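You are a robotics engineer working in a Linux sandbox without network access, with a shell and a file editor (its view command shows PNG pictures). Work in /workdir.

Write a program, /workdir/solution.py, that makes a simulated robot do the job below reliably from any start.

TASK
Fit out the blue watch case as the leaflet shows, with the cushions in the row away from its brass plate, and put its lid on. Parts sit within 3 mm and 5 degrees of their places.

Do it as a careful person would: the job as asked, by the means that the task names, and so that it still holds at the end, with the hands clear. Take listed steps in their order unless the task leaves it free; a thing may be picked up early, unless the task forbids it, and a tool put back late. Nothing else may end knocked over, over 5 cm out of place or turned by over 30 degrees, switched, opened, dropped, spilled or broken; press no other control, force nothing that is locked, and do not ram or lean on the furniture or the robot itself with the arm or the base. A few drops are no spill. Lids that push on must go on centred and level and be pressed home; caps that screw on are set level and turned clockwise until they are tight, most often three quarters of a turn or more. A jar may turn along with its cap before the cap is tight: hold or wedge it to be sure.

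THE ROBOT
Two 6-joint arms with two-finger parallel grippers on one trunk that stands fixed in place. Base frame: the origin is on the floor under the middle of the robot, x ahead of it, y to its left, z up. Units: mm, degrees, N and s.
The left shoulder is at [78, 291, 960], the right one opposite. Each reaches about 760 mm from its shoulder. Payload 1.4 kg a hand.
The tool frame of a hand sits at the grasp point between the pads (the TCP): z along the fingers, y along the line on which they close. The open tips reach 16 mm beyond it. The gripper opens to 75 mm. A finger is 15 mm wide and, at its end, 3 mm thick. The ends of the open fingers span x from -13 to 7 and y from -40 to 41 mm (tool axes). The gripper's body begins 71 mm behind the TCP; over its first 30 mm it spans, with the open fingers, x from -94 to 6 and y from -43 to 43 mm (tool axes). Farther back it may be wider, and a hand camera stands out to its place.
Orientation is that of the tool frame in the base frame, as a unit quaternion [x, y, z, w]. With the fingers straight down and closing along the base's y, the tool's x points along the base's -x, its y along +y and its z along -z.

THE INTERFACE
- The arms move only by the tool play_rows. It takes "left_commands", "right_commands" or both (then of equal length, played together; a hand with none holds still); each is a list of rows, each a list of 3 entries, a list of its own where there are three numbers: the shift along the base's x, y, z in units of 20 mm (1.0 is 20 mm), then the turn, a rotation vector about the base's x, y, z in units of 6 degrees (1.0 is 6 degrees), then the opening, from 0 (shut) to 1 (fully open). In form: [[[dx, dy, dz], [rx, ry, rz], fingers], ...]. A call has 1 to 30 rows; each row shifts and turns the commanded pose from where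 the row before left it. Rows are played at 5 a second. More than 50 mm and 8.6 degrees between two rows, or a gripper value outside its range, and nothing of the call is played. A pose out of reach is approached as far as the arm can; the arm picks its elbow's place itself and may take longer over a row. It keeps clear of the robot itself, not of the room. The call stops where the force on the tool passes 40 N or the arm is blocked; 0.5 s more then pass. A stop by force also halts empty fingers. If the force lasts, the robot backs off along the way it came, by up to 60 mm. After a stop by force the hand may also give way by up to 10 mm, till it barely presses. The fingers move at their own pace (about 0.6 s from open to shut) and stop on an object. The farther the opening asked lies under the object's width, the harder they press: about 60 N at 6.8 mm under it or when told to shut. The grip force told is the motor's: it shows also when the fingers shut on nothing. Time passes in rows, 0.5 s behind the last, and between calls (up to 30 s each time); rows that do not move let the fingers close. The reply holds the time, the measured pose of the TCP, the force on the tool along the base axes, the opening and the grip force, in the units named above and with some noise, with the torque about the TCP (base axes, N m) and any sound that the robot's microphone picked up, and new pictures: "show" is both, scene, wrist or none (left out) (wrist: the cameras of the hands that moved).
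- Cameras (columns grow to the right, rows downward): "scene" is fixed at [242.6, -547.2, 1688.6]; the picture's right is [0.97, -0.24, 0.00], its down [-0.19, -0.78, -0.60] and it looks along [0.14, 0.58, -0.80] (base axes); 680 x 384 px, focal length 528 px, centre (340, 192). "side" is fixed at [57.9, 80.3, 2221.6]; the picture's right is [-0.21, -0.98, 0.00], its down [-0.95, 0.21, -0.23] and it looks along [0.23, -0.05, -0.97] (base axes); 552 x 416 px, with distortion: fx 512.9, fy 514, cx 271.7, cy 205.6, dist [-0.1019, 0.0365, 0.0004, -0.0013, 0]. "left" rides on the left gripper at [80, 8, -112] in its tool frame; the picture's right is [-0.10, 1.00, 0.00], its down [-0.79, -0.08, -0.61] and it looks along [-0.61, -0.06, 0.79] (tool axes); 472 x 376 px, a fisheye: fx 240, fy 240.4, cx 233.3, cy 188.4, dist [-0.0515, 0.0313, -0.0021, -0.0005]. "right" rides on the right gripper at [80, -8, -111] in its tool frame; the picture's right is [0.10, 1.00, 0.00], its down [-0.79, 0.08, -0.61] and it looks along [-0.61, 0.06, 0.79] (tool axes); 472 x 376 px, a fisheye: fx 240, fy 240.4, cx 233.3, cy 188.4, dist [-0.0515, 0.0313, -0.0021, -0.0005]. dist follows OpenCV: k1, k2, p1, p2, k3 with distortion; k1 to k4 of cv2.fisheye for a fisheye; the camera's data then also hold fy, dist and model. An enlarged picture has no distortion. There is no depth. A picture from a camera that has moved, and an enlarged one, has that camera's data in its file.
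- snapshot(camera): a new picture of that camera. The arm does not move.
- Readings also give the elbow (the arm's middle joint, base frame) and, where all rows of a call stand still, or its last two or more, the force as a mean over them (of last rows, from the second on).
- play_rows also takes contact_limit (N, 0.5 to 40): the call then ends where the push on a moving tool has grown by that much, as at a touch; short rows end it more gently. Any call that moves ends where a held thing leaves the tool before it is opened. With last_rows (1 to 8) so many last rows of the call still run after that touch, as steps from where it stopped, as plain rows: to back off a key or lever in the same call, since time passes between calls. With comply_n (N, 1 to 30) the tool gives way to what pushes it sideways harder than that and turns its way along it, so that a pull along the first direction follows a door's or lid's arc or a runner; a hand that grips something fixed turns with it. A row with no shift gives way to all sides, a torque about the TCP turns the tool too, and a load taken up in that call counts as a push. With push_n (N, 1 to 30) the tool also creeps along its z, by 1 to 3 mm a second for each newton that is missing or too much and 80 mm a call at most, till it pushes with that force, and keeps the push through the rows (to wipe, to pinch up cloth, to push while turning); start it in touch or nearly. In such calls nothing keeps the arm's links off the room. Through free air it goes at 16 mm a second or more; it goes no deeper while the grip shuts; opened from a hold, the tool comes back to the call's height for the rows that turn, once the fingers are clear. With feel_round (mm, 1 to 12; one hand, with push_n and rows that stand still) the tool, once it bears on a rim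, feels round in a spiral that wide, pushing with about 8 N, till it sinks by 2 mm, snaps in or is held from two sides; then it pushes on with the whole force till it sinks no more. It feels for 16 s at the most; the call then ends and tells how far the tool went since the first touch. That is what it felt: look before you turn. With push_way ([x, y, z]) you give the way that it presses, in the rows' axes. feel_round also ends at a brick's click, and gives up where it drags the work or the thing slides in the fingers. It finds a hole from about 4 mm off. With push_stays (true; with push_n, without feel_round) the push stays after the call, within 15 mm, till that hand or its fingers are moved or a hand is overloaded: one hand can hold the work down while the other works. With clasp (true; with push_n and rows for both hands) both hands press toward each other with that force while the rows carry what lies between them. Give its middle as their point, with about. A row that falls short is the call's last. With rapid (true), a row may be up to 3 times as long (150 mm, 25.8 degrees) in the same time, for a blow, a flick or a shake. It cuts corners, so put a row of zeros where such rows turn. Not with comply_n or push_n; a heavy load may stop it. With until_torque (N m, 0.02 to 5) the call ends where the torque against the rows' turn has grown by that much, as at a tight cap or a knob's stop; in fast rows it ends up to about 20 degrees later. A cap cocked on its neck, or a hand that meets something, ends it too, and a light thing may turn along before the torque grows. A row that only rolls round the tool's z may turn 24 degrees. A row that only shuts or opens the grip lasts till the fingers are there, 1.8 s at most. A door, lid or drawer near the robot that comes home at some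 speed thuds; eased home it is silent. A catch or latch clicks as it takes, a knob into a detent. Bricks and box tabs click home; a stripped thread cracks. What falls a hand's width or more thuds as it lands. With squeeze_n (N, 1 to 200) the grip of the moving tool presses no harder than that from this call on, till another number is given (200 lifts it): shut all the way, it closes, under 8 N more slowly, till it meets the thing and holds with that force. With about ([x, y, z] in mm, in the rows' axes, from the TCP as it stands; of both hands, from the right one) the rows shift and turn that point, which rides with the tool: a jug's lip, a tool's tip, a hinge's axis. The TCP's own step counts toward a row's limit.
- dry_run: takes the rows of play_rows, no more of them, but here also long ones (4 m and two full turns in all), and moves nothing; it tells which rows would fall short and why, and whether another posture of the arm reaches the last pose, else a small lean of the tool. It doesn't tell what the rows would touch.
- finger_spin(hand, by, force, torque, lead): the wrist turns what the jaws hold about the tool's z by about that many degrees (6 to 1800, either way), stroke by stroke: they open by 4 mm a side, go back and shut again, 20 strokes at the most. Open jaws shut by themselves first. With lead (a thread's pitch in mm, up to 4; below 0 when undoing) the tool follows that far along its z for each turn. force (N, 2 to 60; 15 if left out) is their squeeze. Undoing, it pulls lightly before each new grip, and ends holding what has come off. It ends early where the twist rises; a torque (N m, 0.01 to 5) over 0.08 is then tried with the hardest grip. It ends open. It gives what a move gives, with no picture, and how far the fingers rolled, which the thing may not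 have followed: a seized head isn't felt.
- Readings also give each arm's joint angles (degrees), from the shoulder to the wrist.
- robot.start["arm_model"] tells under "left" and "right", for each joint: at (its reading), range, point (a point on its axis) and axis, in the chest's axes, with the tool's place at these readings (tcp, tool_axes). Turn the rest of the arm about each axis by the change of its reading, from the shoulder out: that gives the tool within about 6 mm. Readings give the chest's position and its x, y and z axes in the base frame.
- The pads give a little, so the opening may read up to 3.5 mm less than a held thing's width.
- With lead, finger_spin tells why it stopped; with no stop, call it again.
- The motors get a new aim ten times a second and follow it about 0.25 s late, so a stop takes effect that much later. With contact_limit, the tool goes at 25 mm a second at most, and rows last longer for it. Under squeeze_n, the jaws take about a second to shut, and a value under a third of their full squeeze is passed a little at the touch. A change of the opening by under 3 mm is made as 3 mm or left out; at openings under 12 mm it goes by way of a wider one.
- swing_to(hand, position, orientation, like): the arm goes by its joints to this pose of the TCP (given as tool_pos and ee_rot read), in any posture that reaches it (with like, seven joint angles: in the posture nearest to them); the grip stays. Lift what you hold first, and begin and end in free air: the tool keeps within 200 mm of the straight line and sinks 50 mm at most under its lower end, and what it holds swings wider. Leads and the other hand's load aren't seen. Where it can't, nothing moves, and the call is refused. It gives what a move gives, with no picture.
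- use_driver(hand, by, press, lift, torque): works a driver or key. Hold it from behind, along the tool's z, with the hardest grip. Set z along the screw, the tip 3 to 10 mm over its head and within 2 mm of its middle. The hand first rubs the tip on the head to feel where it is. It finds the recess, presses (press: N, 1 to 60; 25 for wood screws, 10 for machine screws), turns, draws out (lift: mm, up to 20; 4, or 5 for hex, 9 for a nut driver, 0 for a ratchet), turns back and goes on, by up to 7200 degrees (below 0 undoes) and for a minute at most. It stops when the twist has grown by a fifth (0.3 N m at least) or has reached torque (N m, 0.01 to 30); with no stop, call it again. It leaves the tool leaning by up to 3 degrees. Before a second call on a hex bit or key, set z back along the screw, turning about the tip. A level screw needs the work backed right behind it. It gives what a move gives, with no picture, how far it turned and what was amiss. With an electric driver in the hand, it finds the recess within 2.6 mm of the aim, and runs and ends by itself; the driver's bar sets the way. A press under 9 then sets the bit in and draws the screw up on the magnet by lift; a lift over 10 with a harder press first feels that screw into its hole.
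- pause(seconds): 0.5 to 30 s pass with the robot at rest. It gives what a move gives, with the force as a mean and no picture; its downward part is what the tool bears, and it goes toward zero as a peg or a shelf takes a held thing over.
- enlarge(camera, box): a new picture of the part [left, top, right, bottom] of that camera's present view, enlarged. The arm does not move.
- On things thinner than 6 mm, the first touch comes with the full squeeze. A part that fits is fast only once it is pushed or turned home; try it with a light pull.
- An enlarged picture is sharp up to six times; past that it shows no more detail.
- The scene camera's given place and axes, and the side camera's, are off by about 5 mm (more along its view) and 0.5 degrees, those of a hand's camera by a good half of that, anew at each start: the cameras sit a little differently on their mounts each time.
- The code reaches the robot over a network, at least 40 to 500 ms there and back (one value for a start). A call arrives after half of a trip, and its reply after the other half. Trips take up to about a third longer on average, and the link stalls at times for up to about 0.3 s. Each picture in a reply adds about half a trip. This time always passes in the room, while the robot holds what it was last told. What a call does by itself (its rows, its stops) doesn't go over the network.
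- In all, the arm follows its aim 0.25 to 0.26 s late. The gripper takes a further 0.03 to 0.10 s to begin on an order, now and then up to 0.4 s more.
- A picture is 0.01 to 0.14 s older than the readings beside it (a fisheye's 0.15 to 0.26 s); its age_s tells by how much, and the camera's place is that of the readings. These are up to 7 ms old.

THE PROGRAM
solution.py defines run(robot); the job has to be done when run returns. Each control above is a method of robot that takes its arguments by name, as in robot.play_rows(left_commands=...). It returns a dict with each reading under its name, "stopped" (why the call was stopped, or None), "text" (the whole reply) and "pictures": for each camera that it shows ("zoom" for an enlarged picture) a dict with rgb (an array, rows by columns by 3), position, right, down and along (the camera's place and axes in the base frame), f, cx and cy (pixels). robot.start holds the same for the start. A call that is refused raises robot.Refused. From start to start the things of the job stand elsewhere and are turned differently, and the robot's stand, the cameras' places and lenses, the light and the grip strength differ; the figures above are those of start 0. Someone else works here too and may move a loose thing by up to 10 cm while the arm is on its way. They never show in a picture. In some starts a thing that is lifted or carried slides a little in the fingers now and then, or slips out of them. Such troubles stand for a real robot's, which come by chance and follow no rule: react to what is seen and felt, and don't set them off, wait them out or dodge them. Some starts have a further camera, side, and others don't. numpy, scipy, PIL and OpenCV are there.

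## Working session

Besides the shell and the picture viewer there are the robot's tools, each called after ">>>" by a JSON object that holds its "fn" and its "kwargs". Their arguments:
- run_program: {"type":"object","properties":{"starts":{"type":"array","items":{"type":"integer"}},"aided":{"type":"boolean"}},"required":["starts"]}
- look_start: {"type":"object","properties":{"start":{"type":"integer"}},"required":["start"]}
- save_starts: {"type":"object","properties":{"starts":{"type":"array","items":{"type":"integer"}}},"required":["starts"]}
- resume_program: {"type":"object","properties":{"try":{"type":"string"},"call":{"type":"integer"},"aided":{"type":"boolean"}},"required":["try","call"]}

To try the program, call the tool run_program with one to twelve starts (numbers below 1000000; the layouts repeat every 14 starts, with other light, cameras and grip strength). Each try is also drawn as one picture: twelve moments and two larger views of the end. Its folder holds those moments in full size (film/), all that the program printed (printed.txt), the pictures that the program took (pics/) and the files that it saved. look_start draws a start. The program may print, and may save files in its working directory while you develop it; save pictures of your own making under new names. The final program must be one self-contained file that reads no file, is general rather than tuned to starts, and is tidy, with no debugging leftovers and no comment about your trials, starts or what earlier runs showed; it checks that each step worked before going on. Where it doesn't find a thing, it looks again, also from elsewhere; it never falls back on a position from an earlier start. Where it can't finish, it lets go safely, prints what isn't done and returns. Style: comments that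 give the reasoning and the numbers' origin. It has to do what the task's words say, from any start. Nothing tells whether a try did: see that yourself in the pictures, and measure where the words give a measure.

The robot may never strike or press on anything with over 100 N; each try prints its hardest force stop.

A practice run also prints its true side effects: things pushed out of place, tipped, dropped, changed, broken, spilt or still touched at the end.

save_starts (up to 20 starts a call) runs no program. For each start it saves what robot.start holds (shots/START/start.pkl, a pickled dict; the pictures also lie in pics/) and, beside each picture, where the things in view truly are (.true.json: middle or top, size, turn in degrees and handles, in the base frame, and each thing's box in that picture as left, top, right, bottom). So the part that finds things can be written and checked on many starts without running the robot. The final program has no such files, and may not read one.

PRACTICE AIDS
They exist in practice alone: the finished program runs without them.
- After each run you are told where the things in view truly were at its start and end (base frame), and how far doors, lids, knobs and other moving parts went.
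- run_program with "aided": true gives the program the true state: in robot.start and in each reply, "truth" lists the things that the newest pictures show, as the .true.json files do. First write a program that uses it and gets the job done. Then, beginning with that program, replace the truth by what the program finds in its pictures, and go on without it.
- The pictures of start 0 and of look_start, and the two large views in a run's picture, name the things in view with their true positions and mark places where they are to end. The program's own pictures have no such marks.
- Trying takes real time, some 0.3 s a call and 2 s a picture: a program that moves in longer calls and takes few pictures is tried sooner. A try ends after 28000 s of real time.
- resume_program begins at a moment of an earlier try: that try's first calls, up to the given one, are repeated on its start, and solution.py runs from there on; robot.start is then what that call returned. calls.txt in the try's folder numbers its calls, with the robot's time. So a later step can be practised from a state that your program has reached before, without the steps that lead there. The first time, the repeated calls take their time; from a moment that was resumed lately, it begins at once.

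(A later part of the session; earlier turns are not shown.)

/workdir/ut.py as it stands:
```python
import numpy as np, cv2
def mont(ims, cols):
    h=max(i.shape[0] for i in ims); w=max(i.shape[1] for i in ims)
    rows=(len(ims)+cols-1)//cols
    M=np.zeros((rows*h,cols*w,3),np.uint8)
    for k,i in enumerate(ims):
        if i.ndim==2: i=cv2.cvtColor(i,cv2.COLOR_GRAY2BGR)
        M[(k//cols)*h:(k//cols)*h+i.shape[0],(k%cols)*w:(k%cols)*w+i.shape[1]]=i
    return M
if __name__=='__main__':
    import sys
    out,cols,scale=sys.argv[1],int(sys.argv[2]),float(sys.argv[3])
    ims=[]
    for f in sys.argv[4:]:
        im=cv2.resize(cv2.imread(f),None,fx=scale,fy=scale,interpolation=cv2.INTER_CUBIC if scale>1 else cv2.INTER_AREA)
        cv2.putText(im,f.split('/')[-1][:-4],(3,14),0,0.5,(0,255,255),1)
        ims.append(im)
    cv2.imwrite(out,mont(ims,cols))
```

```bash
cd /workdir && cat src/world.py src/find.py; cat devwrap.py 2>/dev/null || ls
```

```text
from vis import *
from kin import *
# ------------------------------------------------------------------------------------------------
# The world: one Kalman filter holds where every thing is and how each hand's readings err
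# ------------------------------------------------------------------------------------------------


class Node:
    """Something with a pose on its parent. Its unknowns are a twist along the parent's axes."""

    def __init__(self, kind, local=None, parent=None, unknowns=6):
        self.kind, self.shape = kind, SHAPES.get(kind)
        self.local, self.parent = local, parent
        self.unknowns, self.slot = unknowns, slice(0, 0)
        self.sightings = 0

    @property
    def T(self):
        return self.local if self.parent is None else self.parent.T @ self.local

    def line(self):
        """Itself and everything that it rides on."""
        return [self] + (self.parent.line() if self.parent else [])

    def basis(self):
        """The twist along the base's axes that each unknown causes."""
        return np.kron(np.eye(2), self.parent.T[:3, :3]) if self.parent else np.eye(6)

    def correct(self, change):
        self.local = nudged(self.local, change)


class Hand(Node):
    """Where a hand truly is: its reading plus an error that is learnt from its camera's pictures."""

    # Spreads of the error's parts, from the robot's description: a rest that changes from posture to
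    # posture, the six joints' zeros, sag in four joints, the camera's mount, the arm's foot.
    REST = np.array([1.2] * 3 + [0.4] * 3)
    SPREADS = np.r_[REST, 0.5, 1, 1, 2, 2, 2, 1, 1, 2, 2, [3] * 3, [1] * 3, [3] * 3]

    def __init__(self, side, read, camera):
        super().__init__(side, read, unknowns=len(self.SPREADS))
        self.mount, self.error = inv(read) @ camera, np.zeros(self.unknowns)
        self.jaws = Node('jaws', np.eye(4), self)
        self.fingers = [Node(kind, np.eye(4), self.jaws, 0) for kind in ('finger -', 'finger +')]
        self.palm = Node('palm', np.eye(4), self.jaws, 0)
        self.set_reading(read)

    def effects(self, read):
        """For readings: the twist of the tool that each unknown causes."""
        points, axes = (np.stack(np.broadcast_arrays(*each), -2) for each in posture(self.kind, read)[:2])
        joints = np.concatenate([np.cross(axes, read[..., None, :3, 3] - points) * np.pi / 180, axes], -1)
        load = dot(np.cross(apply(read, np.array([[-44, 0, -110]])) - points, -UP), axes) / 300     # the hand's weight
        mount = np.swapaxes(np.kron(np.eye(2), read[..., :3, :3]), -1, -2)
        shifts = np.broadcast_to(np.eye(6), mount.shape)
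        parts = [shifts, joints, (joints * load[..., None])[..., 1:5, :], mount, shifts[..., :3, :]]
        return np.swapaxes(np.concatenate(parts, -2), -1, -2)

    def set_reading(self, read):
        self.read, self.effect = read, self.effects(read)
        self.correct(0)

    def set_gap(self, gap):
        self.gap = gap
        for finger, side in zip(self.fingers, both(1)):
            finger.local = pose([0, side * gap / 2, 0])

    def basis(self):
        return self.effect

    def correct(self, change):
        self.error = self.error + change
        self.local = nudged(self.read, self.effect @ self.error)

    def reading_for(self, jaws, rounds=3):
        """What the arm has to read for its jaws to be at those poses."""
        read = wanted = jaws @ inv(self.jaws.local)
        for _ in range(rounds):
            read = nudged(wanted, -self.effects(read) @ self.error)
        return read

    def spare(self, jaws):
        """The reach that is left at those poses of the jaws. Only near cases are worked out exactly."""
        spare = posture(self.kind, jaws)[2]
        near = (spare > -20) & (spare < 60)
        if near.any():
            spare[near] = posture(self.kind, self.reading_for(jaws[near], 1))[2]
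        return spare


class World:
    def __init__(self, hands, things):
        self.hands, self.things = hands, things
        self.nodes = hands + [hand.jaws for hand in hands] + things
        ends = np.cumsum([node.unknowns for node in self.nodes])
        for node, end in zip(self.nodes, ends):
            node.slot = slice(end - node.unknowns, end)
        self.cover = np.eye(ends[-1]) * 1e-4
        for hand in hands:
            self.loosen(hand, Hand.SPREADS)
            self.loosen(hand.jaws, [3] * 3 + [0.3] * 3)     # the camera sits this far off its given place
        self.rng = np.random.default_rng(0)

    def known(self):
        return [thing for thing in self.things if all(node.local is not None for node in thing.line())]

    def family(self, node):
        """The node and the things that ride on it."""
        return [thing for thing in self.known() if node in thing.line()]

    def bodies(self, hand):
        return self.known() + hand.fingers + [hand.palm]

    def loosen(self, node, spreads):
        self.cover[node.slot, node.slot] += np.diag(np.square(spreads))

    def set(self, thing, T, parent, spreads):
        """Put a thing at a pose, on a new parent, and forget what was known of it."""
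        thing.parent, thing.local = parent, T if parent is None else inv(parent.T) @ T
        self.cover[thing.slot] = self.cover[:, thing.slot] = 0
        self.loosen(thing, np.maximum(spreads, 0.01))

    def tie(self, thing, picture):
        """A thing that was placed by a picture shares that hand's error, sliding on the table along its ray."""
        hand, at = picture.hand, thing.T[:3, 3]
        ray, effect = at - picture.camera[:3, 3], hand.basis()
        shift = effect[:3] + np.cross(effect[3:].T, at - hand.T[:3, 3]).T * np.pi / 180
        twist = np.vstack([shift - np.outer(ray / ray[2], shift[2]), np.outer(UP, effect[5])])
        link = np.eye(len(self.cover))
        link[thing.slot, hand.slot] = twist
        self.cover = link @ self.cover @ link.T

    def moved(self, hand, read):
        """A new reading. The rest of the hand's error is a new one after some 150 mm of travel."""
        way = twist_to(hand.read, read)
        kept = np.exp(-(norm(way[:3]) + 3 * norm(way[3:])) / 150)
        rest = slice(hand.slot.start, hand.slot.start + 6)
        self.cover[rest] *= kept
        self.cover[:, rest] *= kept
        self.cover[rest, rest] += np.diag((1 - kept ** 2) * Hand.REST ** 2)
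        hand.error = hand.error * np.r_[[kept] * 6, np.ones(hand.unknowns - 6)]
        hand.set_reading(read)

    def save(self):
        return self.cover.copy(), [dict(vars(node)) for node in self.nodes]

    def restore(self, saved):
        self.cover = saved[0].copy()
        for node, state in zip(self.nodes, saved[1]):
            vars(node).update(state)

    def jacobian(self, lines, bodies):
        """Pixels across each line for every unknown: what carries the body, less what carries the camera."""
        J = np.zeros((len(lines.X), len(self.cover)))
        for node in self.nodes:
            sign = np.array([node in body.line() for body in bodies])[lines.owner] - 1.0 * (node is lines.picture.hand)
            if sign.any():
                J[:, node.slot] = sign[:, None] * lines.jacobian(node.T) @ node.basis()
        return J

    def fit(self, picture, matched):
        """Bring the edges of these bodies onto the picture; the filter shares out the corrections."""
        bodies, root = self.bodies(picture.hand), np.linalg.cholesky(self.cover)
        total, information, narrowing = np.zeros(len(root)), np.eye(len(root)), 1.0
        for stage in range(4):
            lines = Lines(picture, bodies, matched)
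            if len(lines.X) < 8:
                break
            J = self.jacobian(lines, bodies) @ root
            width = narrowing * np.percentile(norm(J), 80)
            if stage < 2 and width > 1.0:
                # Too unsure to take the nearest steps: search the six ways in which it is most unsure.
                lines.scan(min(3 * width, 50))
                ways = np.linalg.svd(J, full_matrices=False)[2][:6].T * narrowing
                step = ways @ lines.search(J @ ways, self.rng)
                narrowing = 0.25
            else:
                lines.scan(4)
                step, information = self.refine(lines, bodies, J, -total)
                narrowing = 0.0
            total += step
            for node in self.nodes:
                if node.local is not None:
                    node.correct((root @ step)[node.slot])
            if narrowing == 0 and abs(J @ step).max() < 0.7:
                break
        self.cover = root @ np.linalg.solve(information, root.T)

    @staticmethod
    def refine(lines, bodies, J, prior):
        """Robust least squares. A body that mostly misses its steps is not there, and gets no say."""
        step = np.zeros(len(prior))
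        trust = np.array([0.2 if body.unknowns == 0 else 1.0 for body in bodies])   # the fingers' shape is rough
        for spread in (2.0, 1.5, 1.2, 1.2):
            place, score = lines.nearest(J @ step, spread)
            weight = score * lines.clean / (1 + ((place - J @ step) / (0.5 * spread)) ** 2)
            held, offered = (np.bincount(lines.owner, w, len(bodies)) for w in (weight, lines.clean))
            # Errors along one body's edges are alike, so more than 80 points tell no more.
            say = trust * np.clip(held / (offered + 1e-9) / 0.3, 0, 1) ** 2 / (1 + held / 80)
            weight *= say[lines.owner] / 0.5 ** 2       # a step is placed to half a pixel
            information = J.T @ (J * weight[:, None]) + np.eye(len(prior))
            step = np.linalg.solve(information, J.T @ (weight * place) + prior)
        return step, information

    def match(self, picture, matched):
        """The share of these bodies' visible edge points that lie on fitting steps, and their number."""
        lines = Lines(picture, self.bodies(picture.hand), matched)
        if len(lines.X) < 8:
            return 0.0, 0.0
        lines.scan(2)
        place, score = lines.nearest(np.zeros(len(lines.X)), 1.2)
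        return np.average((score > 0.25) & (abs(place) < 1.2), weights=lines.clean), lines.clean.sum()
from world import *
# ------------------------------------------------------------------------------------------------
# Finding a thing whose place is unknown: colour proposes places, the edges decide
# ------------------------------------------------------------------------------------------------

CELL = 3.0      # mm, of the plan view
PLAN = np.stack(np.meshgrid(np.arange(150, 960, CELL), np.arange(-560, 720, CELL), indexing='ij'), 2)
SYMMETRY = {'pad': 90, 'coffer': 90, 'holder': 360}     # the others look alike after half a turn
FOUND, SURE = 0.65, 0.8     # shares of fitting edges; a wrong pose mostly gives under 0.5


def on_plan(picture, image, height):
    """An image laid out on the level plane at that height above the table."""
    uv, inside = picture.pixels(np.dstack([PLAN, np.full(PLAN.shape[:2], TABLE_Z + height)]))
    return sample(image, uv), inside


class Colours:
    """A picture's colours, balanced on the cutting mat, and which of its pixels show the hand."""

    def __init__(self, picture):
        self.picture, hand = picture, picture.hand
        uv = np.stack(np.meshgrid(*map(np.arange, picture.size // 2)), 2) * 2.0
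        owner = cast(picture.camera[:3, 3], picture.rays(uv.reshape(-1, 2)), hand.fingers + [hand.palm])[1]
        self.free = cv2.resize((owner < 0).reshape(uv.shape[:2]).astype(np.float32), tuple(picture.size))
        smooth = cv2.GaussianBlur(picture.rgb, (0, 0), 0.7)
        seen, inside = on_plan(picture, np.dstack([smooth, self.free]), 0)
        table = seen[inside & (seen[..., 3] > 0.5) & (PLAN[..., 0] > 280) & (PLAN[..., 0] < 700), :3]
        mat = np.array(COLOURS['mat'], float)
        for _ in range(8):      # the commonest colour near the mat's
            weight = np.exp(-0.5 * norm((features(table) - features(mat)) / [0.25, 0.12, 0.06]) ** 2)
            mat = (weight @ table + mat) / (weight.sum() + 1)
        self.features = features(smooth * (COLOURS['mat'] / mat))
        ground = sum(np.exp(-0.5 * norm((self.features - features(COLOURS[paint])) / spread) ** 2)
                     for paint, spread in (('mat', [0.3, 0.06, 0.04]), ('wood', [0.3, 0.12, 0.08])))
        seen, inside = on_plan(picture, np.dstack([ground, self.free]), 0)
        self.ground = (inside & (seen > [0.4, 0.5]).all(2)).astype(np.float32)

    def likeness(self, paint, seen=None):
        """From 0 to 1: could the pixels show that paint, in shade or light, in glare or blurred with the mat?"""
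        seen = self.features if seen is None else seen
        top = np.array(COLOURS[PAINTS[paint]], float)
        misses = [norm((seen - look) / np.r_[0.25, [0.07 + 0.2 * norm(look[1:])] * 2])
                  for look in features([0.46 * top, 0.7 * top, top, top + 50, 0.6 * top + 35])]
        return np.exp(-0.5 * np.min(misses, 0) ** 2).astype(np.float32)

    def shown(self, family):
        """The share of these things that lies in the picture and is not behind the hand."""
        spread = np.array(corners(*[(0.1, 0.3, 0.5, 0.7, 0.9)] * 3))
        points = [apply(thing.T, thing.shape.low + spread * (thing.shape.high - thing.shape.low)) for thing in family]
        uv, inside = self.picture.pixels(np.array(points))
        return np.mean(sample(self.free, uv) * inside)

    def agreement(self, world, family):
        """How well the pixels that these things should cover have their colours."""
        picture, bodies = self.picture, world.bodies(self.picture.hand)
        uv = picture.pixels(np.vstack([apply(thing.T, thing.shape.points) for thing in family]))[0]
        uv = world.rng.uniform(*np.clip([uv.min(0), uv.max(0)], 0, picture.size - 1), (500, 2))
        _, owner, paint, _ = cast(picture.camera[:3, 3], picture.rays(uv), bodies)
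        own = np.isin(owner, [bodies.index(thing) for thing in family])
        seen = sample(self.features, uv[None])[0]
        return sum(self.likeness(p, seen[own & (paint == p)]).sum() for p in set(paint[own])) / (own.sum() + 1)


def proposals(colours, family, turns):
    """Likely places (x, y, yaw) of a family that now stands at the origin, by its colours from above."""
    points = np.vstack([apply(thing.T, thing.shape.points) for thing in family])
    half = int(norm(points[:, :2]).max() / CELL) + 6
    grid = np.stack(np.meshgrid(*[np.arange(-3 * half - 1, 3 * half + 2) * CELL / 3] * 2, indexing='ij'), 2)
    eye = UP * 20000
    spots = np.dstack([grid, np.full(grid.shape[:2], TABLE_Z + 20)]).reshape(-1, 3)
    paints = cast(eye, unit(spots - eye), family)[2].reshape(grid.shape[:2])
    window = maximum_filter(paints > 0, 29)
    contrast, filled = np.zeros((2, len(turns)) + PLAN.shape[:2], np.float32)

    def matched(plan, kernel, yaw):
        turned = cv2.warpAffine(kernel, cv2.getRotationMatrix2D((3 * half + 1,) * 2, yaw, 1), kernel.shape)
        coarse = cv2.resize(turned, (2 * half + 1,) * 2, interpolation=cv2.INTER_AREA) * 9
        return cv2.filter2D(plan, -1, coarse, borderType=cv2.BORDER_CONSTANT)

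    for paint in np.unique(paints[paints > 0]):
        # A painted solid is seen with its sides, so it is looked for somewhat under its top.
        highest = max((apply(thing.T, solid.points)[:, 2] for thing in family for solid in thing.shape.solids
                       if solid.paint == paint), key=np.max)
        plan, inside = on_plan(colours.picture, np.dstack([colours.likeness(paint), colours.free]),
                               0.7 * highest.max() + 0.3 * highest.min() - TABLE_Z)
        plan = np.where(inside & (plan[..., 1] > 0.5), plan[..., 0], 0.2)     # what is hidden may be either
        painted = paints == paint
        around = window & ~maximum_filter(painted, 9)
        for k, yaw in enumerate(turns):
            filled[k] += matched(plan, painted / np.count_nonzero(paints), yaw)
            if PAINTS[paint] != 'grey':     # which is too like the mat to stand out
                contrast[k] += matched(plan, painted / painted.sum() - around / around.sum(), yaw)
    score = contrast * filled ** 2
    best = score.max(0) * (cv2.blur(colours.ground, (2 * half + 15,) * 2) > 0.15)      # on the table only
    best *= norm(PLAN - colours.picture.camera[:2, 3]) < 480        # farther off, a cushion is under 20 pixels wide
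    peaks = np.argwhere((best == maximum_filter(best, 11)) & (best > max(0.02, 0.15 * best.max())))
    return [(*PLAN[i, j], turns[score[:, i, j].argmax()]) for i, j in sorted(peaks, key=lambda at: -best[tuple(at)])]


def level(shift, turn):
    """Spreads for a thing that rests on something level."""
    return np.array([shift, shift, 0.1, 0.1, 0.1, turn])


def find(world, colours, thing):
    """Look for a thing all over the picture, and enter it if it is there."""
    picture, period = colours.picture, SYMMETRY.get(thing.kind, 180)
    before = world.save()
    taken = [other.T[:2, 3] for other in world.known() if other.kind == thing.kind]
    thing.parent, thing.local = None, pose(UP * TABLE_Z)
    family = world.family(thing)
    small = thing.shape.high[:2].max() < 40
    places = [place for place in proposals(colours, family, range(0, period, 10))
              if all(norm(place[:2] - other) > 20 for other in taken)]
    best, state = FOUND, before
    for x, y, yaw in places[:8]:
        # The colours tell little about a small thing's turn, or which way round the holder stands.
        for turn in range(0, period, 45 if small else 180):
            world.restore(before)
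            world.set(thing, pose([x, y, TABLE_Z], yaw=yaw + turn), None, level(5, 12) if small else level(7, 4))
            world.tie(thing, picture)
            if colours.shown(family) < 0.7:
                continue
            world.fit(picture, family)
            share, count = world.match(picture, family)
            if share > best and count > (15 if small else 50) and colours.agreement(world, family) > 0.35:
                best, state = share, world.save()
        if best > (FOUND if small else SURE):      # a big thing can half fit when it is laid across itself
            break
    world.restore(state)
    return state is not before


# ---- development only
import pickle, time, os, sys, traceback, glob
np.set_printoptions(precision=1, suppress=True, linewidth=200)
_LOG = open('dbg.txt', 'a', buffering=1)
class _Robot:
    def __init__(s, robot, n=0):
        s.r, s.n, s.start, s.Refused, s.t = robot, n, robot.start, robot.Refused, robot.start.get('t', 0); s.calls = []; s.last = robot.start
    def __getattr__(s, name):
        if name.startswith('__'): raise AttributeError(name)
        def call(**kw):
            s.n += 1
            r = getattr(s.r, name)(**kw)
            s.t = r.get('t', s.t)
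            if name != 'snapshot': s.last = r
            s.calls.append((s.n, name, kw, {k: v for k, v in r.items() if k != 'pictures'}))
            if r.get('stopped'): dbg('STOPPED', r['stopped'])
            for line in r.get('text', '').split('\n'):
                if 'sound' in line.lower() or 'heard' in line.lower(): dbg('SOUND', line)
            return r
        return call
    def __reduce__(s): return (_get_robot, ())
def _get_robot(): return _R
def dbg(*a):
    print(f'{_R.n:4d} {_R.t:6.1f}', *[round(float(x), 2) if isinstance(x, (float, np.floating)) else tuple(round(float(y), 2) for y in x) if isinstance(x, tuple) else x for x in a], file=_LOG)
def dbg_force(arm):
    return np.array(_R.last.get(arm.side + '_mean force', _R.last[arm.side + '_ft_force']))
def dbg_step(f, stage):
    h = f.in_case(f.foot)[:, 2]; T = inv(f.case.T) @ f.thing.T
    e = (apply(T, f.foot) - apply(f.target(*stage), f.foot)); o = np.argsort(apply(f.goal, f.foot) @ f.low)
    dbg('    step', tuple(stage), 'h', round(h.min(), 1), round(h.max(), 1), 'R', round(f.arm.resistance(f.free), 1), np.round(f.arm.felt - f.free, 2).tolist(), 'low', e[o[-1], :2], 'high', e[o[0], :2])
def dbg_move(m):
    dbg('=== MOVE', m.thing.kind, m.hand.kind, 'lean', round(np.degrees(np.arccos(-m.local[2, 2]))), 'seat', m.seat, 'cost', m.cost, 'from', m.thing.T[:3, 3], 'to', m.goal[:3, 3], 'wall', round(time.time() - _T0))
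def dbg_look(job, arm):
    W, pic = job.world, job.picture
    im = cv2.resize(pic.rgb[..., ::-1].astype(np.uint8), None, fx=2, fy=2, interpolation=cv2.INTER_CUBIC)
    B = W.bodies(pic.hand); L = Lines(pic, B, B[:-1])
    if len(L.uv):
        L.scan(3); pl, w = L.nearest(np.zeros(len(L.uv)), 1.5)
        for uv, p, ww in zip(L.uv, pl, w):
            c = (0, 255, 0) if ww > 0.25 and abs(p) < 0.6 else (0, 255, 255) if ww > 0.25 and abs(p) < 1.2 else (0, 0, 255)
            cv2.circle(im, tuple(np.rint(((uv + .5) * 2 - .5) * 16).astype(int)), 14, c, -1, cv2.LINE_AA, 4)
    cv2.imwrite(f'o{_R.n:04d}.jpg', im, [1, 88])
def dbg_checkpoint(job, tag=''):
    keep = job.__dict__.pop('picture', None), job.__dict__.pop('colours', None)
    shapes = [(n, n.shape) for n in job.world.nodes + [f for h in job.world.hands for f in h.fingers + [h.palm]]]
    for n, _ in shapes: n.shape = None
    with open(f'ck{_R.n:04d}.pkl', 'wb') as f: _Pickler(f).dump(job)
    for n, s in shapes: n.shape = s
    job.picture, job.colours = keep
    pickle.dump(_R.calls, open('calls.pkl', 'wb'))
    dbg('checkpoint', tag)
    if len(job.seated) or 0 in SKIP:
        for k in SKIP: job.seated[k] = None
    if STOP_AFTER is not None and len(job.seated) >= STOP_AFTER: raise SystemExit
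class _Pickler(pickle.Pickler):
    def persistent_id(s, o):
        if isinstance(o, type) and globals().get(o.__name__) is o and o.__module__ == Job.__module__: return o.__name__
        if isinstance(o, _Robot): return '_R'
class _Unpickler(pickle.Unpickler):
    def persistent_load(s, name): return globals()[name]
def run(robot):
    global _R, _T0
    _R, _T0 = _Robot(robot), time.time()
    try:
        if RESUME:
            _R.n = int(RESUME[-8:-4]); job = _Unpickler(open(RESUME, 'rb')).load()
            for n in job.world.nodes + [f for h in job.world.hands for f in h.fingers + [h.palm]]: n.shape = SHAPES.get(n.kind)
        else:
            job = Job(_R)
        job.run()
    except SystemExit:
        pass
    except BaseException:
        dbg(traceback.format_exc()); print(traceback.format_exc()[-600:])
    dbg('END wall', round(time.time() - _T0))
    pickle.dump(_R.calls, open('calls.pkl', 'wb'))
```

```bash
cd /workdir && awk '{print}' runs/018_start3/dbg.txt | cut -c1-210 | sed -n 1,140p
```

```text
  13   24.2 confirm coffer 2 0.98 0.52 68.06 (0.57, 70.64)
  16   28.1 confirm coffer 2 1.0 0.37 44.55 (0.44, 44.03)
  16   28.1 lost coffer [394.9 -46.4 740.1]
  27   44.7 checkpoint 
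  27   44.7 === MOVE case left lean 10 seat None cost -10.75 from [554.8 157.4 739.8] to [517.6 183.9 739.8] wall 77
  33   56.5 grip error [ 0.3 -0.4 -0.6 -0.1 -0.1  0.1]
  36   59.0 gap 9.9 8.5 in hand [-0.8  0.9 -2.7 -0.2  0.  -0.1]
  37   61.8 put down at [ 0.9 -1.1  0.2 -0.1  0.6  0.8]
  42   66.8 checkpoint 
  42   66.8 === MOVE long divider left lean 10 seat 0 cost 0.05 from [406.9 135.5 748.1] to [0. 0. 6.] wall 113
  47   77.4 grip error [ 0.3 -0.8  0.9  0.   0.1 -0.1]
  50   79.6 gap 3.2 4 in hand [ 2.7 -0.1 -0.  -0.1  0.1 -0.1]
  58   90.6     step (47.0, -1.0, 1.0) h 47.6 65.5 R -0.1 [-0.15, 0.0, -0.01] low [-0.1 -0.5] high [-0.  -0.3]
  59   92.4     step (44.0, -1.0, 1.0) h 46.9 64.7 R 0.6 [0.18, 0.05, -0.01] low [-0.1  0.8] high [-0.1  0.4]
  60   94.4     step (41.0, -1.0, 1.0) h 42.3 60.1 R 0.5 [0.13, 0.05, 0.01] low [-0.3  0.8] high [-0.2  0.5]
  61   96.1     step (38.0, -1.0, 1.0) h 39.8 57.6 R 0.6 [0.34, -0.01, -0.03] low [-0.1  1.1] high [-0.1  0.7]
  62   97.9     step (35.0, -1.0, 1.0) h 30.6 50.5 R -0.0 [-0.37, 0.01, -0.04] low [ 0.4 -1. ] high [ 0.3 -0.9]
  63   99.5     step (32.0, -1.0, 1.0) h 31.2 50.4 R 0.2 [0.01, -0.01, -0.02] low [ 0.9 -0.2] high [ 0.8 -0.2]
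  64  101.1     step (29.0, -1.0, 1.0) h 30.8 50.0 R 0.5 [0.43, 0.0, -0.01] low [ 0.7 -0.1] high [ 0.6 -0.1]
  65  102.8     step (26.0, -1.0, 1.0) h 27.3 46.5 R 0.5 [0.33, 0.01, 0.02] low [ 0.1 -0.3] high [-0.   0.1]
  66  104.6     step (23.0, -1.0, 1.0) h 22.1 40.6 R 0.4 [0.26, 0.01, -0.01] low [-0.2 -0.1] high [-0.2 -0. ]
  66  104.6   dip True 22.1 0.0 -1
  67  106.2     step (23.0, 1.0, 1.0) h 21.7 39.6 R 0.2 [0.07, 0.0, -0.02] low [ 0.6 -0.2] high [0.6 0.2]
  68  107.7     step (23.0, 3.0, 1.0) h 21.7 39.6 R 0.8 [0.18, 0.07, -0.04] low [ 1.2 -0. ] high [1.2 0.3]
  72  112.3     step (22.0, 3.0, 0.89) h 21.2 39.3 R 0.6 [0.29, 0.04, -0.01] low [1.7 0.5] high [ 1.6 -0.7]
  73  113.9     step (21.0, 3.0, 0.78) h 18.2 34.8 R 0.7 [0.25, -0.02, -0.05] low [ 1.9 -0.3] high [ 1.8 -0.8]
  74  115.5     step (20.0, 3.0, 0.68) h 18.7 34.6 R 0.2 [0.18, 0.0, 0.0] low [ 1.1 -0.3] high [ 0.9 -0.5]
  75  117.0     step (19.0, 3.0, 0.57) h 19.2 29.5 R 0.7 [0.56, 0.0, -0.02] low [0.2 0.4] high [ 0.2 -0.2]
  76  118.6     step (18.0, 3.0, 0.46) h 19.2 28.3 R 0.5 [0.41, 0.01, 0.01] low [-0.1  0.3] high [-0.2  0.1]
  77  120.2     step (17.0, 3.0, 0.35) h 18.2 22.8 R -0.1 [-0.21, 0.02, 0.0] low [-0.7  0.3] high [-0.7  0.3]
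  77  120.2   level True 22.84 -0.32 0.0 3
  78  121.8     step (14.86, 2.71, 0.3) h 16.9 21.5 R 1.3 [0.84, 0.02, -0.05] low [-0.6  0.3] high [-0.6  0.3]
  79  123.5     step (12.71, 2.43, 0.25) h 13.2 17.8 R 0.8 [0.43, -0.05, 0.01] low [-0.6  0.1] high [-0.6  0.1]
  80  125.1     step (10.57, 2.14, 0.2) h 11.1 13.7 R 0.7 [0.25, 0.03, -0.05] low [-0.6 -0.1] high [-0.6 -0.2]
  81  126.7     step (8.43, 1.86, 0.15) h 8.9 11.5 R 0.6 [0.42, -0.02, -0.02] low [-0.6  0. ] high [-0.6 -0. ]
  82  128.2     step (6.29, 1.57, 0.1) h 6.7 8.8 R 1.8 [1.23, 0.07, 0.0] low [-0.8  0.2] high [-0.8  0.1]
  83  129.8     step (4.14, 1.29, 0.05) h 6.3 6.6 R 3.4 [2.82, -0.07, 0.01] low [-1.2  0.2] high [-1.2  0.6]
  84  131.6     step (2.0, 1.0, 0.0) h 6.0 6.4 R 4.7 [2.92, -0.22, 0.05] low [-0.8 -0. ] high [-0.8 -0.1]
  84  131.6   down 0.0 [-1.8  0.2  0.2 -0.   0.1 -0. ]
  89  136.9   seated [-0.1  0.3 -0.7  0.  -0.5  0. ] (0.45, 76.18)
  89  136.9 checkpoint 
  89  136.9 === MOVE short divider left lean 20 seat 1 cost 0.3 from [375.3 139.  748.4] to [-60.   0.   6.] wall 232
  94  145.2 grip error [ 0.5  0.7  0.3 -0.2 -0.   0.2]
  97  147.4 confirm cushion 2 1.0 0.64 19.19 (0.71, 17.75)
  97  147.4 gap 3.2 4 in hand [-0.5 -0.1 -0.6 -0.2 -0.   0. ]
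 104  158.5 confirm cushion 3 1.0 0.63 17.82 (0.7, 18.48)
 105  160.5     step (47.0, -1.0, 1.0) h 48.2 63.7 R -0.1 [-0.26, 0.02, -0.01] low [-0.9 -0.7] high [-1.  -0.6]
 106  162.2     step (44.0, -1.0, 1.0) h 47.3 63.6 R 0.8 [0.33, 0.05, -0.02] low [-0.6  1.1] high [-0.8  1.1]
 107  164.2     step (41.0, -1.0, 1.0) h 43.7 60.5 R 0.0 [-0.18, 0.02, 0.02] low [-0.3  1.1] high [-0.2  1. ]
 108  166.2     step (38.0, -1.0, 1.0) h 39.8 56.6 R 0.4 [0.33, 0.01, 0.01] low [-0.2  0.4] high [-0.   0.3]
 109  167.9     step (35.0, -1.0, 1.0) h 34.8 51.3 R 0.1 [0.03, 0.01, -0.01] low [-0.   0.5] high [-0.1  0.4]
 110  169.7     step (32.0, -1.0, 1.0) h 32.4 48.9 R 0.3 [-0.06, 0.04, 0.02] low [0.3 0.9] high [0.1 0.8]
 111  171.5     step (29.0, -1.0, 1.0) h 29.4 45.9 R 0.6 [0.24, 0.01, 0.04] low [0.5 1.2] high [0.4 1.2]
 112  173.3     step (26.0, -1.0, 1.0) h 26.7 43.5 R 0.6 [0.23, 0.03, -0.04] low [0.2 1.8] high [0.  1.7]
 113  175.1     step (23.0, -1.0, 1.0) h 24.6 41.4 R 1.8 [1.42, 0.02, 0.04] low [0.2 2.1] high [0.3 2. ]
 113  175.1   dip True 24.56 0.0 -1
 114  176.8     step (23.0, 1.0, 1.0) h 21.3 39.1 R 0.5 [0.26, 0.02, -0.03] low [0.5 4.4] high [0.6 4.1]
 115  178.6     step (23.0, 3.0, 1.0) h 20.7 38.2 R 0.1 [-0.04, 0.02, -0.01] low [-0.1  5.6] high [-0.2  5.4]
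 117  179.6 confirm cushion 3 1.0 0.37 18.62 (0.35, 17.61)
 117  179.6 lost cushion [ 696.  -176.9  739.8]
 119  184.6     step (22.0, 3.0, 0.89) h 23.1 37.7 R 0.3 [0.07, 0.02, -0.02] low [ 0.4 -1.3] high [ 0.8 -1.4]
 120  186.4     step (21.0, 3.0, 0.78) h 24.1 36.3 R 1.9 [1.36, -0.03, -0.06] low [ 0.4 -1.3] high [ 0.5 -1.2]
 121  188.2     step (20.0, 3.0, 0.68) h 25.3 35.9 R 2.9 [2.44, 0.01, -0.06] low [ 0.3 -1.3] high [ 0.1 -1.3]
 121  188.2   level False 35.87 -0.79 0.0 3
 126  196.9     step (47.0, -1.0, 1.0) h 47.9 63.7 R -0.0 [-0.22, -0.01, -0.02] low [ 1.4 -0.4] high [ 1.8 -0.4]
 127  198.7     step (44.0, -1.0, 1.0) h 46.5 63.1 R 0.2 [-0.08, 0.0, -0.03] low [0.8 0.4] high [0.9 0.3]
 128  200.6     step (41.0, -1.0, 1.0) h 44.9 62.2 R 0.7 [0.52, 0.02, 0.0] low [0.4 1.6] high [0.7 1.4]
 129  202.6     step (38.0, -1.0, 1.0) h 40.6 57.7 R 1.0 [0.72, -0.01, -0.03] low [0.  1.8] high [0.  1.6]
 130  204.6     step (35.0, -1.0, 1.0) h 34.9 51.2 R 1.0 [0.68, 0.02, -0.04] low [-0.  -0.6] high [-0.6 -0.6]
 131  206.4     step (32.0, -1.0, 1.0) h 32.9 48.9 R 0.4 [0.15, 0.02, -0.02] low [0.1 0.4] high [-0.2  0.4]
 132  208.2     step (29.0, -1.0, 1.0) h 29.3 45.3 R 1.2 [0.59, 0.01, -0.07] low [0.4 0.4] high [-0.   0.4]
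 133  209.9     step (26.0, -1.0, 1.0) h 27.5 43.7 R 0.9 [0.63, 0.03, -0.01] low [0.1 0.6] high [-0.2  0.6]
 134  211.7     step (23.0, -1.0, 1.0) h 25.6 41.8 R 1.7 [1.64, 0.0, 0.01] low [0.2 1. ] high [-0.2  0.9]
 134  211.7   dip True 25.57 -0.79 -1
 135  213.3     step (23.0, 1.0, 1.0) h 23.2 40.2 R 1.6 [1.22, -0.03, -0.04] low [0.7 2.9] high [0.3 2.7]
 136  215.0     step (23.0, 3.0, 1.0) h 20.7 38.5 R 0.3 [-0.14, -0.02, -0.05] low [0.2 5. ] high [0.8 4.7]
 140  221.0     step (22.0, 3.0, 0.89) h 20.9 36.3 R 0.7 [0.11, -0.01, -0.07] low [-0.3  0.3] high [-0.   0.2]
 141  222.6     step (21.0, 3.0, 0.78) h 23.7 35.5 R 1.2 [0.68, 0.01, -0.06] low [-0.  -1.4] high [-0.1 -1.4]
 142  224.3     step (20.0, 3.0, 0.68) h 23.7 35.0 R 2.4 [1.67, -0.02, -0.09] low [-0.2 -1.3] high [-0.3 -1.3]
 142  224.3   level False 35.02 -1.15 0 3
 146  229.2 confirm case 20 0.97 0.16 472.67 (0.89, 446.58)
 147  233.3     step (47.0, -1.0, 1.0) h 47.3 62.9 R 0.1 [0.0, 0.01, 0.0] low [-0.8 -0. ] high [-0.4  0. ]
 148  235.1     step (44.0, -1.0, 1.0) h 45.8 62.2 R 0.5 [0.08, -0.04, -0.03] low [-1.1  0.7] high [-0.8  0.6]
 149  236.8     step (41.0, -1.0, 1.0) h 44.2 61.2 R 1.0 [0.48, -0.02, -0.06] low [-0.   1.9] high [-0.2  1.8]
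 150  238.8     step (38.0, -1.0, 1.0) h 41.7 58.8 R 1.2 [0.71, -0.05, -0.04] low [0.2 1.6] high [-0.2  1.4]
 151  240.8     step (35.0, -1.0, 1.0) h 36.7 53.3 R 1.0 [0.72, -0.04, -0.01] low [0.1 1.1] high [-0.2  1. ]
 152  242.5     step (32.0, -1.0, 1.0) h 32.3 48.7 R 1.4 [1.01, -0.04, -0.03] low [-0.1  1.1] high [-0.4  1. ]
 153  244.3     step (29.0, -1.0, 1.0) h 29.8 46.2 R 1.1 [0.79, -0.03, -0.03] low [-0.2  1.4] high [-0.5  1.4]
 154  246.1     step (26.0, -1.0, 1.0) h 27.1 43.7 R 1.0 [0.57, -0.04, -0.03] low [-0.6  1.5] high [-1.1  1.4]
 155  247.8     step (23.0, -1.0, 1.0) h 25.4 42.3 R 3.2 [2.78, -0.03, 0.04] low [-0.3  1.7] high [-0.6  1.6]
 155  247.8   dip False 25.44 -1.15 -1
 161  256.2     step (47.0, -1.8, 1.0) h 49.4 65.7 R 0.7 [0.17, -0.06, -0.01] low [-0.9  0.5] high [0.1 0.5]
 162  257.9     step (44.0, -1.8, 1.0) h 47.8 64.4 R 0.7 [0.58, -0.01, -0.01] low [0.3 0.5] high [0.6 0.4]
 163  259.9     step (41.0, -1.8, 1.0) h 45.1 62.1 R 0.9 [0.76, 0.01, -0.02] low [-0.   1.7] high [-0.   1.6]
 164  261.9     step (38.0, -1.8, 1.0) h 42.5 59.5 R 1.8 [1.51, -0.03, -0.01] low [0.5 2.2] high [0.7 2.1]
 165  263.8     step (35.0, -1.8, 1.0) h 38.0 56.1 R 2.9 [2.36, -0.01, -0.07] low [0.4 5.2] high [0.4 4.9]
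 165  263.8   dip False 38.01 -1.15 -1.8
 170  270.7     step (47.0, -1.8, 1.0) h 50.8 66.8 R 0.3 [-0.02, -0.04, -0.01] low [ 0.4 -0.3] high [ 0.6 -0.3]
 171  272.7     step (44.0, -1.8, 1.0) h 49.4 66.2 R 0.8 [0.47, -0.04, -0.02] low [0.  1.5] high [0.2 1.4]
 172  274.9     step (41.0, -1.8, 1.0) h 42.9 59.6 R 0.4 [0.18, -0.02, 0.01] low [0.3 1.1] high [0.5 1. ]
 173  276.6     step (38.0, -1.8, 1.0) h 39.2 55.9 R 1.1 [0.86, -0.03, -0.02] low [0.5 0.9] high [0.6 0.8]
 174  278.4     step (35.0, -1.8, 1.0) h 38.8 55.3 R 3.0 [2.55, -0.03, -0.04] low [0.1 0.7] high [0.  0.7]
 174  278.4   dip False 38.78 0 -1.8
 179  285.1     step (47.0, -1.8, 1.0) h 49.4 65.9 R 0.4 [0.19, -0.02, -0.01] low [-0.7  0.3] high [0.  0.2]
 180  287.1     step (44.0, -1.8, 1.0) h 48.2 65.6 R 0.6 [0.44, -0.01, 0.02] low [-0.  2.] high [-0.1  1.8]
 181  289.0     step (41.0, -1.8, 1.0) h 43.4 60.0 R 0.8 [0.36, -0.05, -0.03] low [0.3 1.2] high [0.2 1.1]
 182  291.0     step (38.0, -1.8, 1.0) h 39.1 54.8 R 0.6 [0.52, -0.01, -0.01] low [ 0.4 -0.4] high [ 0.1 -0.4]
 183  292.8     step (35.0, -1.8, 1.0) h 38.2 54.4 R 1.4 [0.95, -0.03, -0.04] low [0.1 0.8] high [0.  0.8]
 184  294.8     step (32.0, -1.8, 1.0) h 32.6 49.0 R 0.5 [0.36, -0.01, 0.01] low [0.4 1. ] high [0.2 1. ]
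 185  296.5     step (29.0, -1.8, 1.0) h 31.7 48.1 R 1.3 [1.16, 0.0, -0.02] low [0.5 0.7] high [0.1 0.7]
 186  298.5     step (26.0, -1.8, 1.0) h 27.8 44.2 R 3.9 [3.38, -0.02, 0.06] low [ 0.6 -0.1] high [ 0.4 -0.2]
 186  298.5   dip False 27.76 1.3 -1.8
 191  305.7     step (47.0, -2.6, 1.0) h 50.3 66.1 R 0.4 [0.12, -0.03, 0.02] low [1.  0.8] high [1.3 0.8]
 192  307.6     step (44.0, -2.6, 1.0) h 47.9 63.9 R 0.9 [0.46, 0.01, 0.05] low [0.4 0.6] high [0.7 0.6]
 193  309.6     step (41.0, -2.6, 1.0) h 44.6 61.3 R 0.6 [0.39, -0.02, 0.02] low [0.5 0.9] high [0.5 0.8]
 194  311.6     step (38.0, -2.6, 1.0) h 39.9 56.6 R 0.8 [0.46, 0.01, 0.04] low [0.5 1.5] high [0.6 1.4]
 195  313.4     step (35.0, -2.6, 1.0) h 35.2 51.9 R 0.7 [0.49, -0.02, 0.02] low [ 0.1 -0.2] high [ 0.1 -0.3]
 196  315.1     step (32.0, -2.6, 1.0) h 31.8 47.7 R 0.4 [0.28, 0.02, 0.0] low [ 0.3 -0.8] high [ 0.3 -0.8]
 197  316.7     step (29.0, -2.6, 1.0) h 29.6 45.5 R 0.7 [0.43, 0.02, 0.02] low [ 0.1 -0.6] high [ 0.1 -0.6]
 198  318.5     step (26.0, -2.6, 1.0) h 28.6 44.2 R 3.4 [3.09, 0.03, 0.02] low [ 0.3 -0.6] high [ 0.4 -0.5]
 198  318.5   dip False 28.56 1.3 -2.6
 203  325.5     step (47.0, -3.4, 1.0) h 49.9 65.9 R 0.3 [0.0, -0.01, 0.04] low [-0.1  0.7] high [0.3 0.7]
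 204  327.5     step (44.0, -3.4, 1.0) h 47.3 63.9 R -0.2 [-0.25, 0.01, 0.0] low [0.3 0.8] high [0.3 0.8]
 205  329.4     step (41.0, -3.4, 1.0) h 44.1 61.1 R 0.7 [0.44, -0.02, 0.03] low [0.4 0.7] high [0.4 0.5]
 206  331.4     step (38.0, -3.4, 1.0) h 41.2 58.5 R 0.7 [0.41, -0.02, 0.03] low [0.4 1.6] high [0.3 1.4]
 207  333.4     step (35.0, -3.4, 1.0) h 35.2 51.5 R 0.6 [0.27, -0.02, 0.03] low [0.7 0.8] high [0.5 0.7]
 208  335.1     step (32.0, -3.4, 1.0) h 34.3 50.8 R 1.2 [0.8, -0.05, -0.02] low [-0.3  0.7] high [-0.4  0.6]
 209  336.9     step (29.0, -3.4, 1.0) h 29.6 45.9 R 0.8 [0.49, 0.02, 0.03] low [0.4 1.3] high [0.2 1.3]
 210  338.7     step (26.0, -3.4, 1.0) h 28.0 44.7 R 3.8 [3.43, -0.02, 0.04] low [0.3 1.8] high [0.1 1.6]
 210  338.7   dip False 27.95 1.3 -3.4
 211  340.4 Traceback (most recent call last):
  File "solution.py", line 1619, in run
    job.run()
    ~~~~~~~^^
  File "solution.py", line 1539, in run
    self.seat(arm, move)
    ~~~~~~~~~^^^^^^^^^^^
  File "solution.py", line 1491, in seat
    Fitting(self.case, arm, move.goal, self.look).enter(move.goal[2, 3] + (drop or -4))
    ~~~~~~~~~~~~~~~~~~~~~~~~~~~~~~~~~~~~~~~~~~~~~~~~~~~^^^^^^^^^^^^^^^^^^^^^^^^^^^^^^^^
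```

```bash
cd /workdir && ls runs/018_start3/ | tr '\n' ' '; python3 ut.py v/m1.png 2 0.85 runs/018_start3/o0104.jpg runs/018_start3/o0117.jpg runs/018_start3/o0138.jpg runs/018_start3/o0146.jpg
```

```text
calls.pkl calls.txt ck0027.pkl ck0042.pkl ck0089.pkl dbg.txt film film.png o0003.jpg o0006.jpg o0010.jpg o0013.jpg o0016.jpg o0019.jpg o0023.jpg o0027.jpg o0031.jpg o0036.jpg o0042.jpg o0045.jpg o0050.jpg o0054.jpg o0057.jpg o0070.jpg o0089.jpg o0092.jpg o0097.jpg o0101.jpg o0104.jpg o0117.jpg o0125.jpg o0138.jpg o0146.jpg o0160.jpg o0169.jpg o0178.jpg o0190.jpg o0202.jpg pics printed.txt solution.py 
```

View /workdir/v/m1.png

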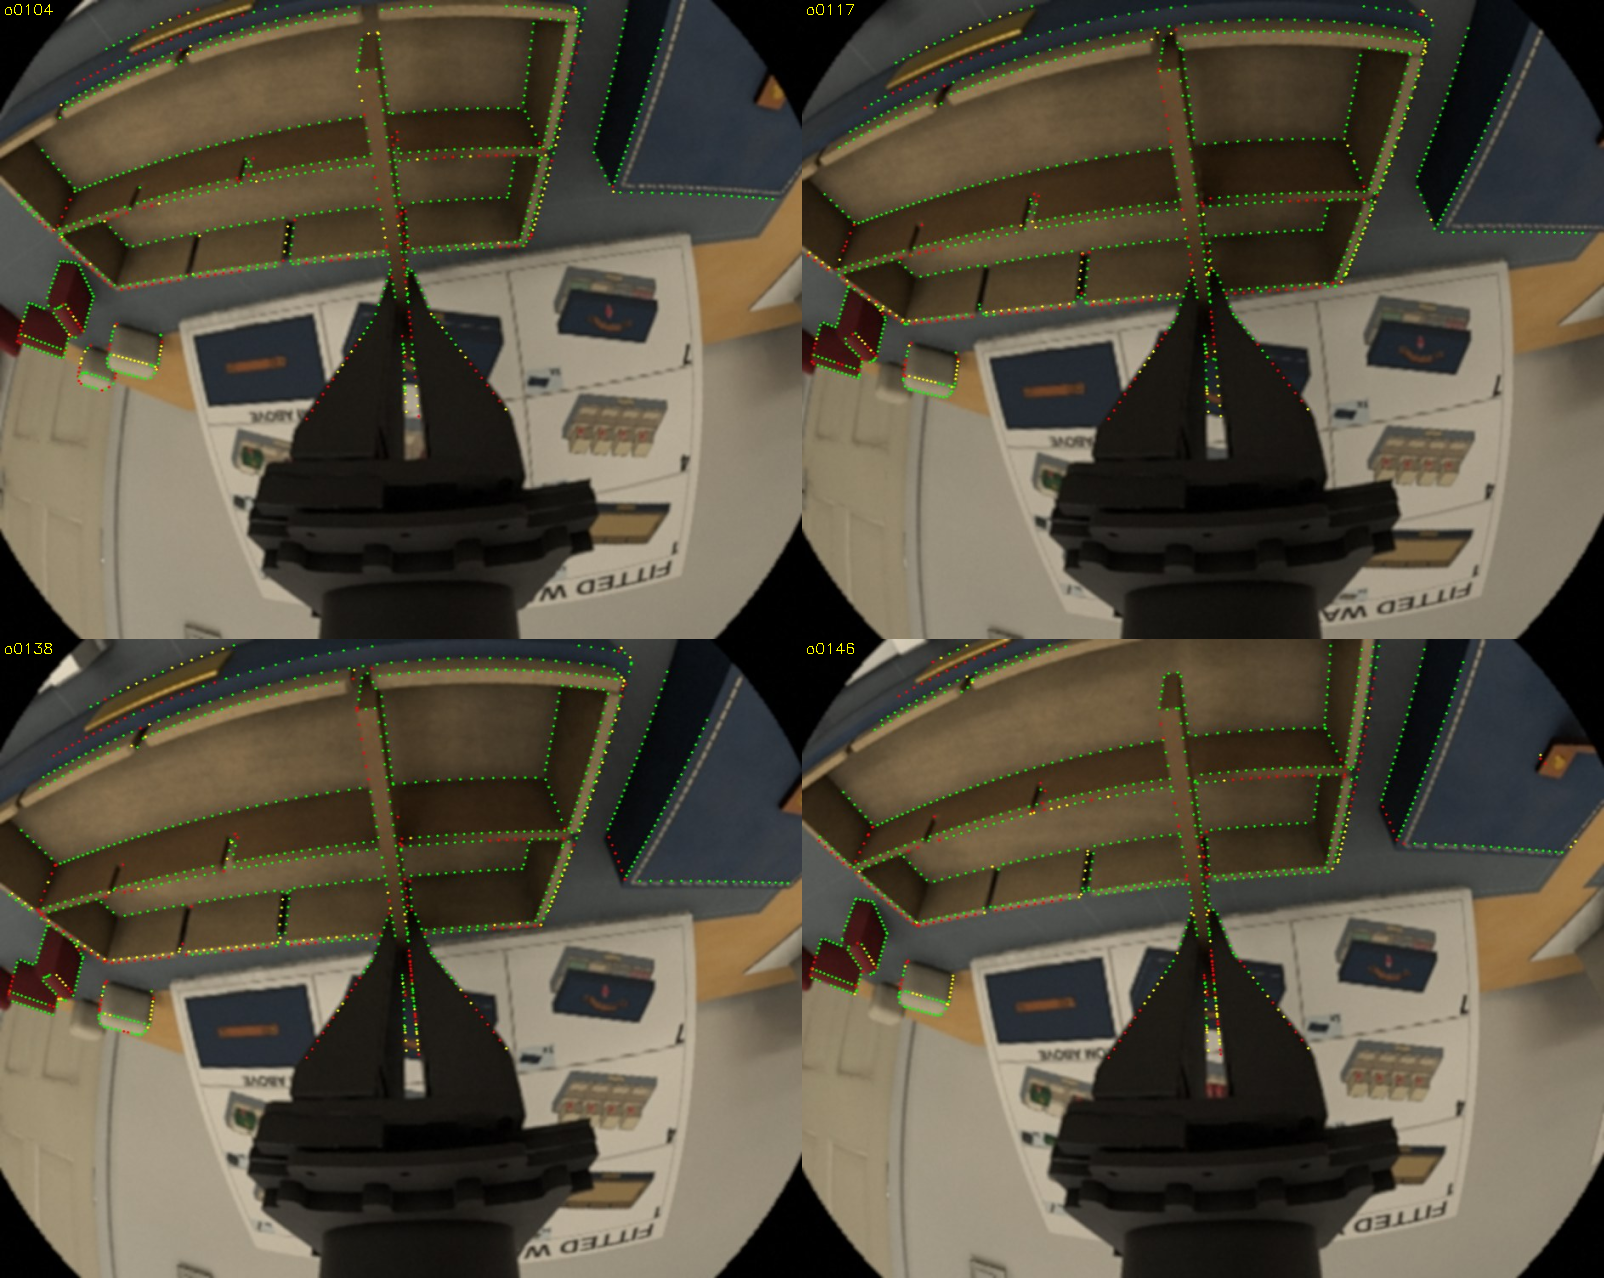

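```bash
cd /workdir && cat rep2.py; python3 rep2.py 017 | cut -c1-200 | grep -i -E "divider|start"; python3 rep2.py 018 | cut -c1-250
```

```text
import sys,re,glob
for d in sorted(glob.glob(f'/workdir/runs/{sys.argv[1]}*')):
    print('#####',d.split('/')[-1],end=''); out=''
    for l in open(d+'/dbg.txt'):
        l=re.sub(r' +',' ',l.strip()).replace('[ ','[').replace(' ]',']'); w=l.split(' ')
        if 'MOVE' in l: out+='\n'+w[0]+' '+re.sub(r' from.*wall',' w',' '.join(w[4:])).replace(' divider','').replace('lean ','L').replace('seat ','s').replace('cost ','c').replace('left','l').replace('right','r')
        elif ' dip ' in l or ' level ' in l: out+=f' {w[2][0]}{"+" if w[3]=="True" else "-"}{round(float(w[4]))}'
        elif ' down ' in l and 'put' not in l: out+=f' drop{w[3][:-2]} z{w[6]}'
        elif ' pressed ' in l: out+=' P'+' '.join(w[3:])
        elif ' seated' in l: out+=' S'+' '.join(w[3:10])
        elif re.search('TROUBLE|Trouble|Error|lost|STOPPED|SOUND|END',l): out+='\n  !! '+l[:150]
    print(out)
##### 017_start2
##### 017_start4
##### 017_start5
##### 017_start9
##### 018_start1
  !! 6 14.7 lost case [633.2 192. 740.]
  !! 10 26.2 lost cushion [322.8 122.4 740.]
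  !! 16 37.4 lost coffer [360.3 -107.3 740.]
29 case l L10 sNone c-15.78 w 99
43 long l L10 s0 c0.05 w 139 d-34 d-35 d+21 l+23 drop0 z-0.5 S[-0.1 0.2 -0.2 -0. -0.4 0.] (0.43,
113 short l L28 s1 c0.53 w 375 d+24 l+22 drop0 z0.3 S[-0.1 0. 0.1 0.1 0.3 -0.1] (0.8,
159 short l L28 s2 c0.62 w 516 d-34 d+22 l+23 drop0 z-0.2 S[-0.1 -0.1 0.2 -0.3 0.2 0.] (0.81,
215 short l L28 s3 c0.53 w 683 d+25 l-36 d+22 l+24 drop0 z-0.3 S[0. -0.1 -0.2 -0.1 0.2 0.] (0.82,
282 cushion r L10 sNone c2.65 w 917
302 cushion l L20 s4 c0.13 w 987 d+24 l+22 drop0 z-0.6
  !! 341 706.8 lost case [500.5 148.8 740.7] Sthing.local), world.match(self.picture, [thing]))
  !! ValueError: matmul: Input operand 0 does not have enough dimensions (has 0, gufunc core with signature (n?,k),(k,m?)->(n?,m?) requires 1)
  !! 341 706.8 END wall 1119
##### 018_start11
  !! 11 25.6 lost coffer [297.2 -99.4 740.]
34 case r L28 sNone c-42.88 w 99
50 long r L35 s0 c2.17 w 137 d+22 l+27 drop0 z-0.1 S[0. 0.1 0.2 0.2 0.3 -0.1] (0.97,
96 short l L42 s1 c5.39 w 258 d+27 l-41 d+25 l-39 d+26
  !! 166 289.1 lost cushion [580.4 -171.3 740.3] l-39 d+26 l-42 d+26 l-40 d+27
  !! 228 400.9 lost holder [548.2 157.7 739.5] l-44 d+28 l-43 d-29
  !! raise Trouble(f'the {self.thing.kind} would not go in')
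  !! <run_path>.Trouble: the short divider would not go in
  !! 263 469.1 END wall 774
##### 018_start3
  !! 16 28.1 lost coffer [394.9 -46.4 740.1]
27 case l L10 sNone c-10.75 w 77
42 long l L10 s0 c0.05 w 113 d+22 l+23 drop0 z0.2 S[-0.1 0.3 -0.7 0. -0.5 0.] (0.45,
89 short l L20 s1 c0.3 w 232 d+25
  !! 117 179.6 lost cushion [696. -176.9 739.8] l-36 d+26 l-35 d-25 d-38 d-39 d-28 d-29 d-28
  !! raise Trouble(f'the {self.thing.kind} would not go in')
  !! <run_path>.Trouble: the short divider would not go in
  !! 211 340.4 END wall 574
##### 018_start6
  !! 17 32.1 lost coffer [432.5 -114.8 740.]
  !! 20 37.1 lost pad [341.4 -244.2 740.]
41 long l L20 s0 c0.17 w 115 d+24 l-32 d+24 l+25 drop0 z-0.9 S[-0.1 0.3 -0.7 -0.4 -0.4 -0.1] (0.37,
112 short l L20 s1 c0.41 w 301 d+24 l+23 drop0 z-0.5 S[-0.2 -0. -0.1 0.3 0.5 -0.1] (0.6,
159 short l L28 s2 c0.53 w 423 d+23 l+24 drop0 z-0.8 S[-0. -0.1 0.1 0.3 0.3 -0.] (0.72,
205 short l L35 s3 c1.09 w 557 d+22 l+24 drop0 z-0.9 S[-0.1 0. 0.7 -0. 0.4 0.] (0.72,
251 cushion r L20 sNone c2.64 w 668
  !! 260 440.7 lost cushion [522.4 -120.4 739.7]
  !! 260 440.7 lost cushion [522.5 -120.2 739.2]
270 cushion l L20 s4 c0.13 w 723 d+26 l+20 drop0 z-1.7
  !! 311 526.8 lost case [541.6 126.6 740.] Sthing.local), world.match(self.picture, [thing]))
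  !! ValueError: matmul: Input operand 0 does not have enough dimensions (has 0, gufunc core with signature (n?,k),(k,m?)->(n?,m?) requires 1)
  !! 311 526.8 END wall 834
```

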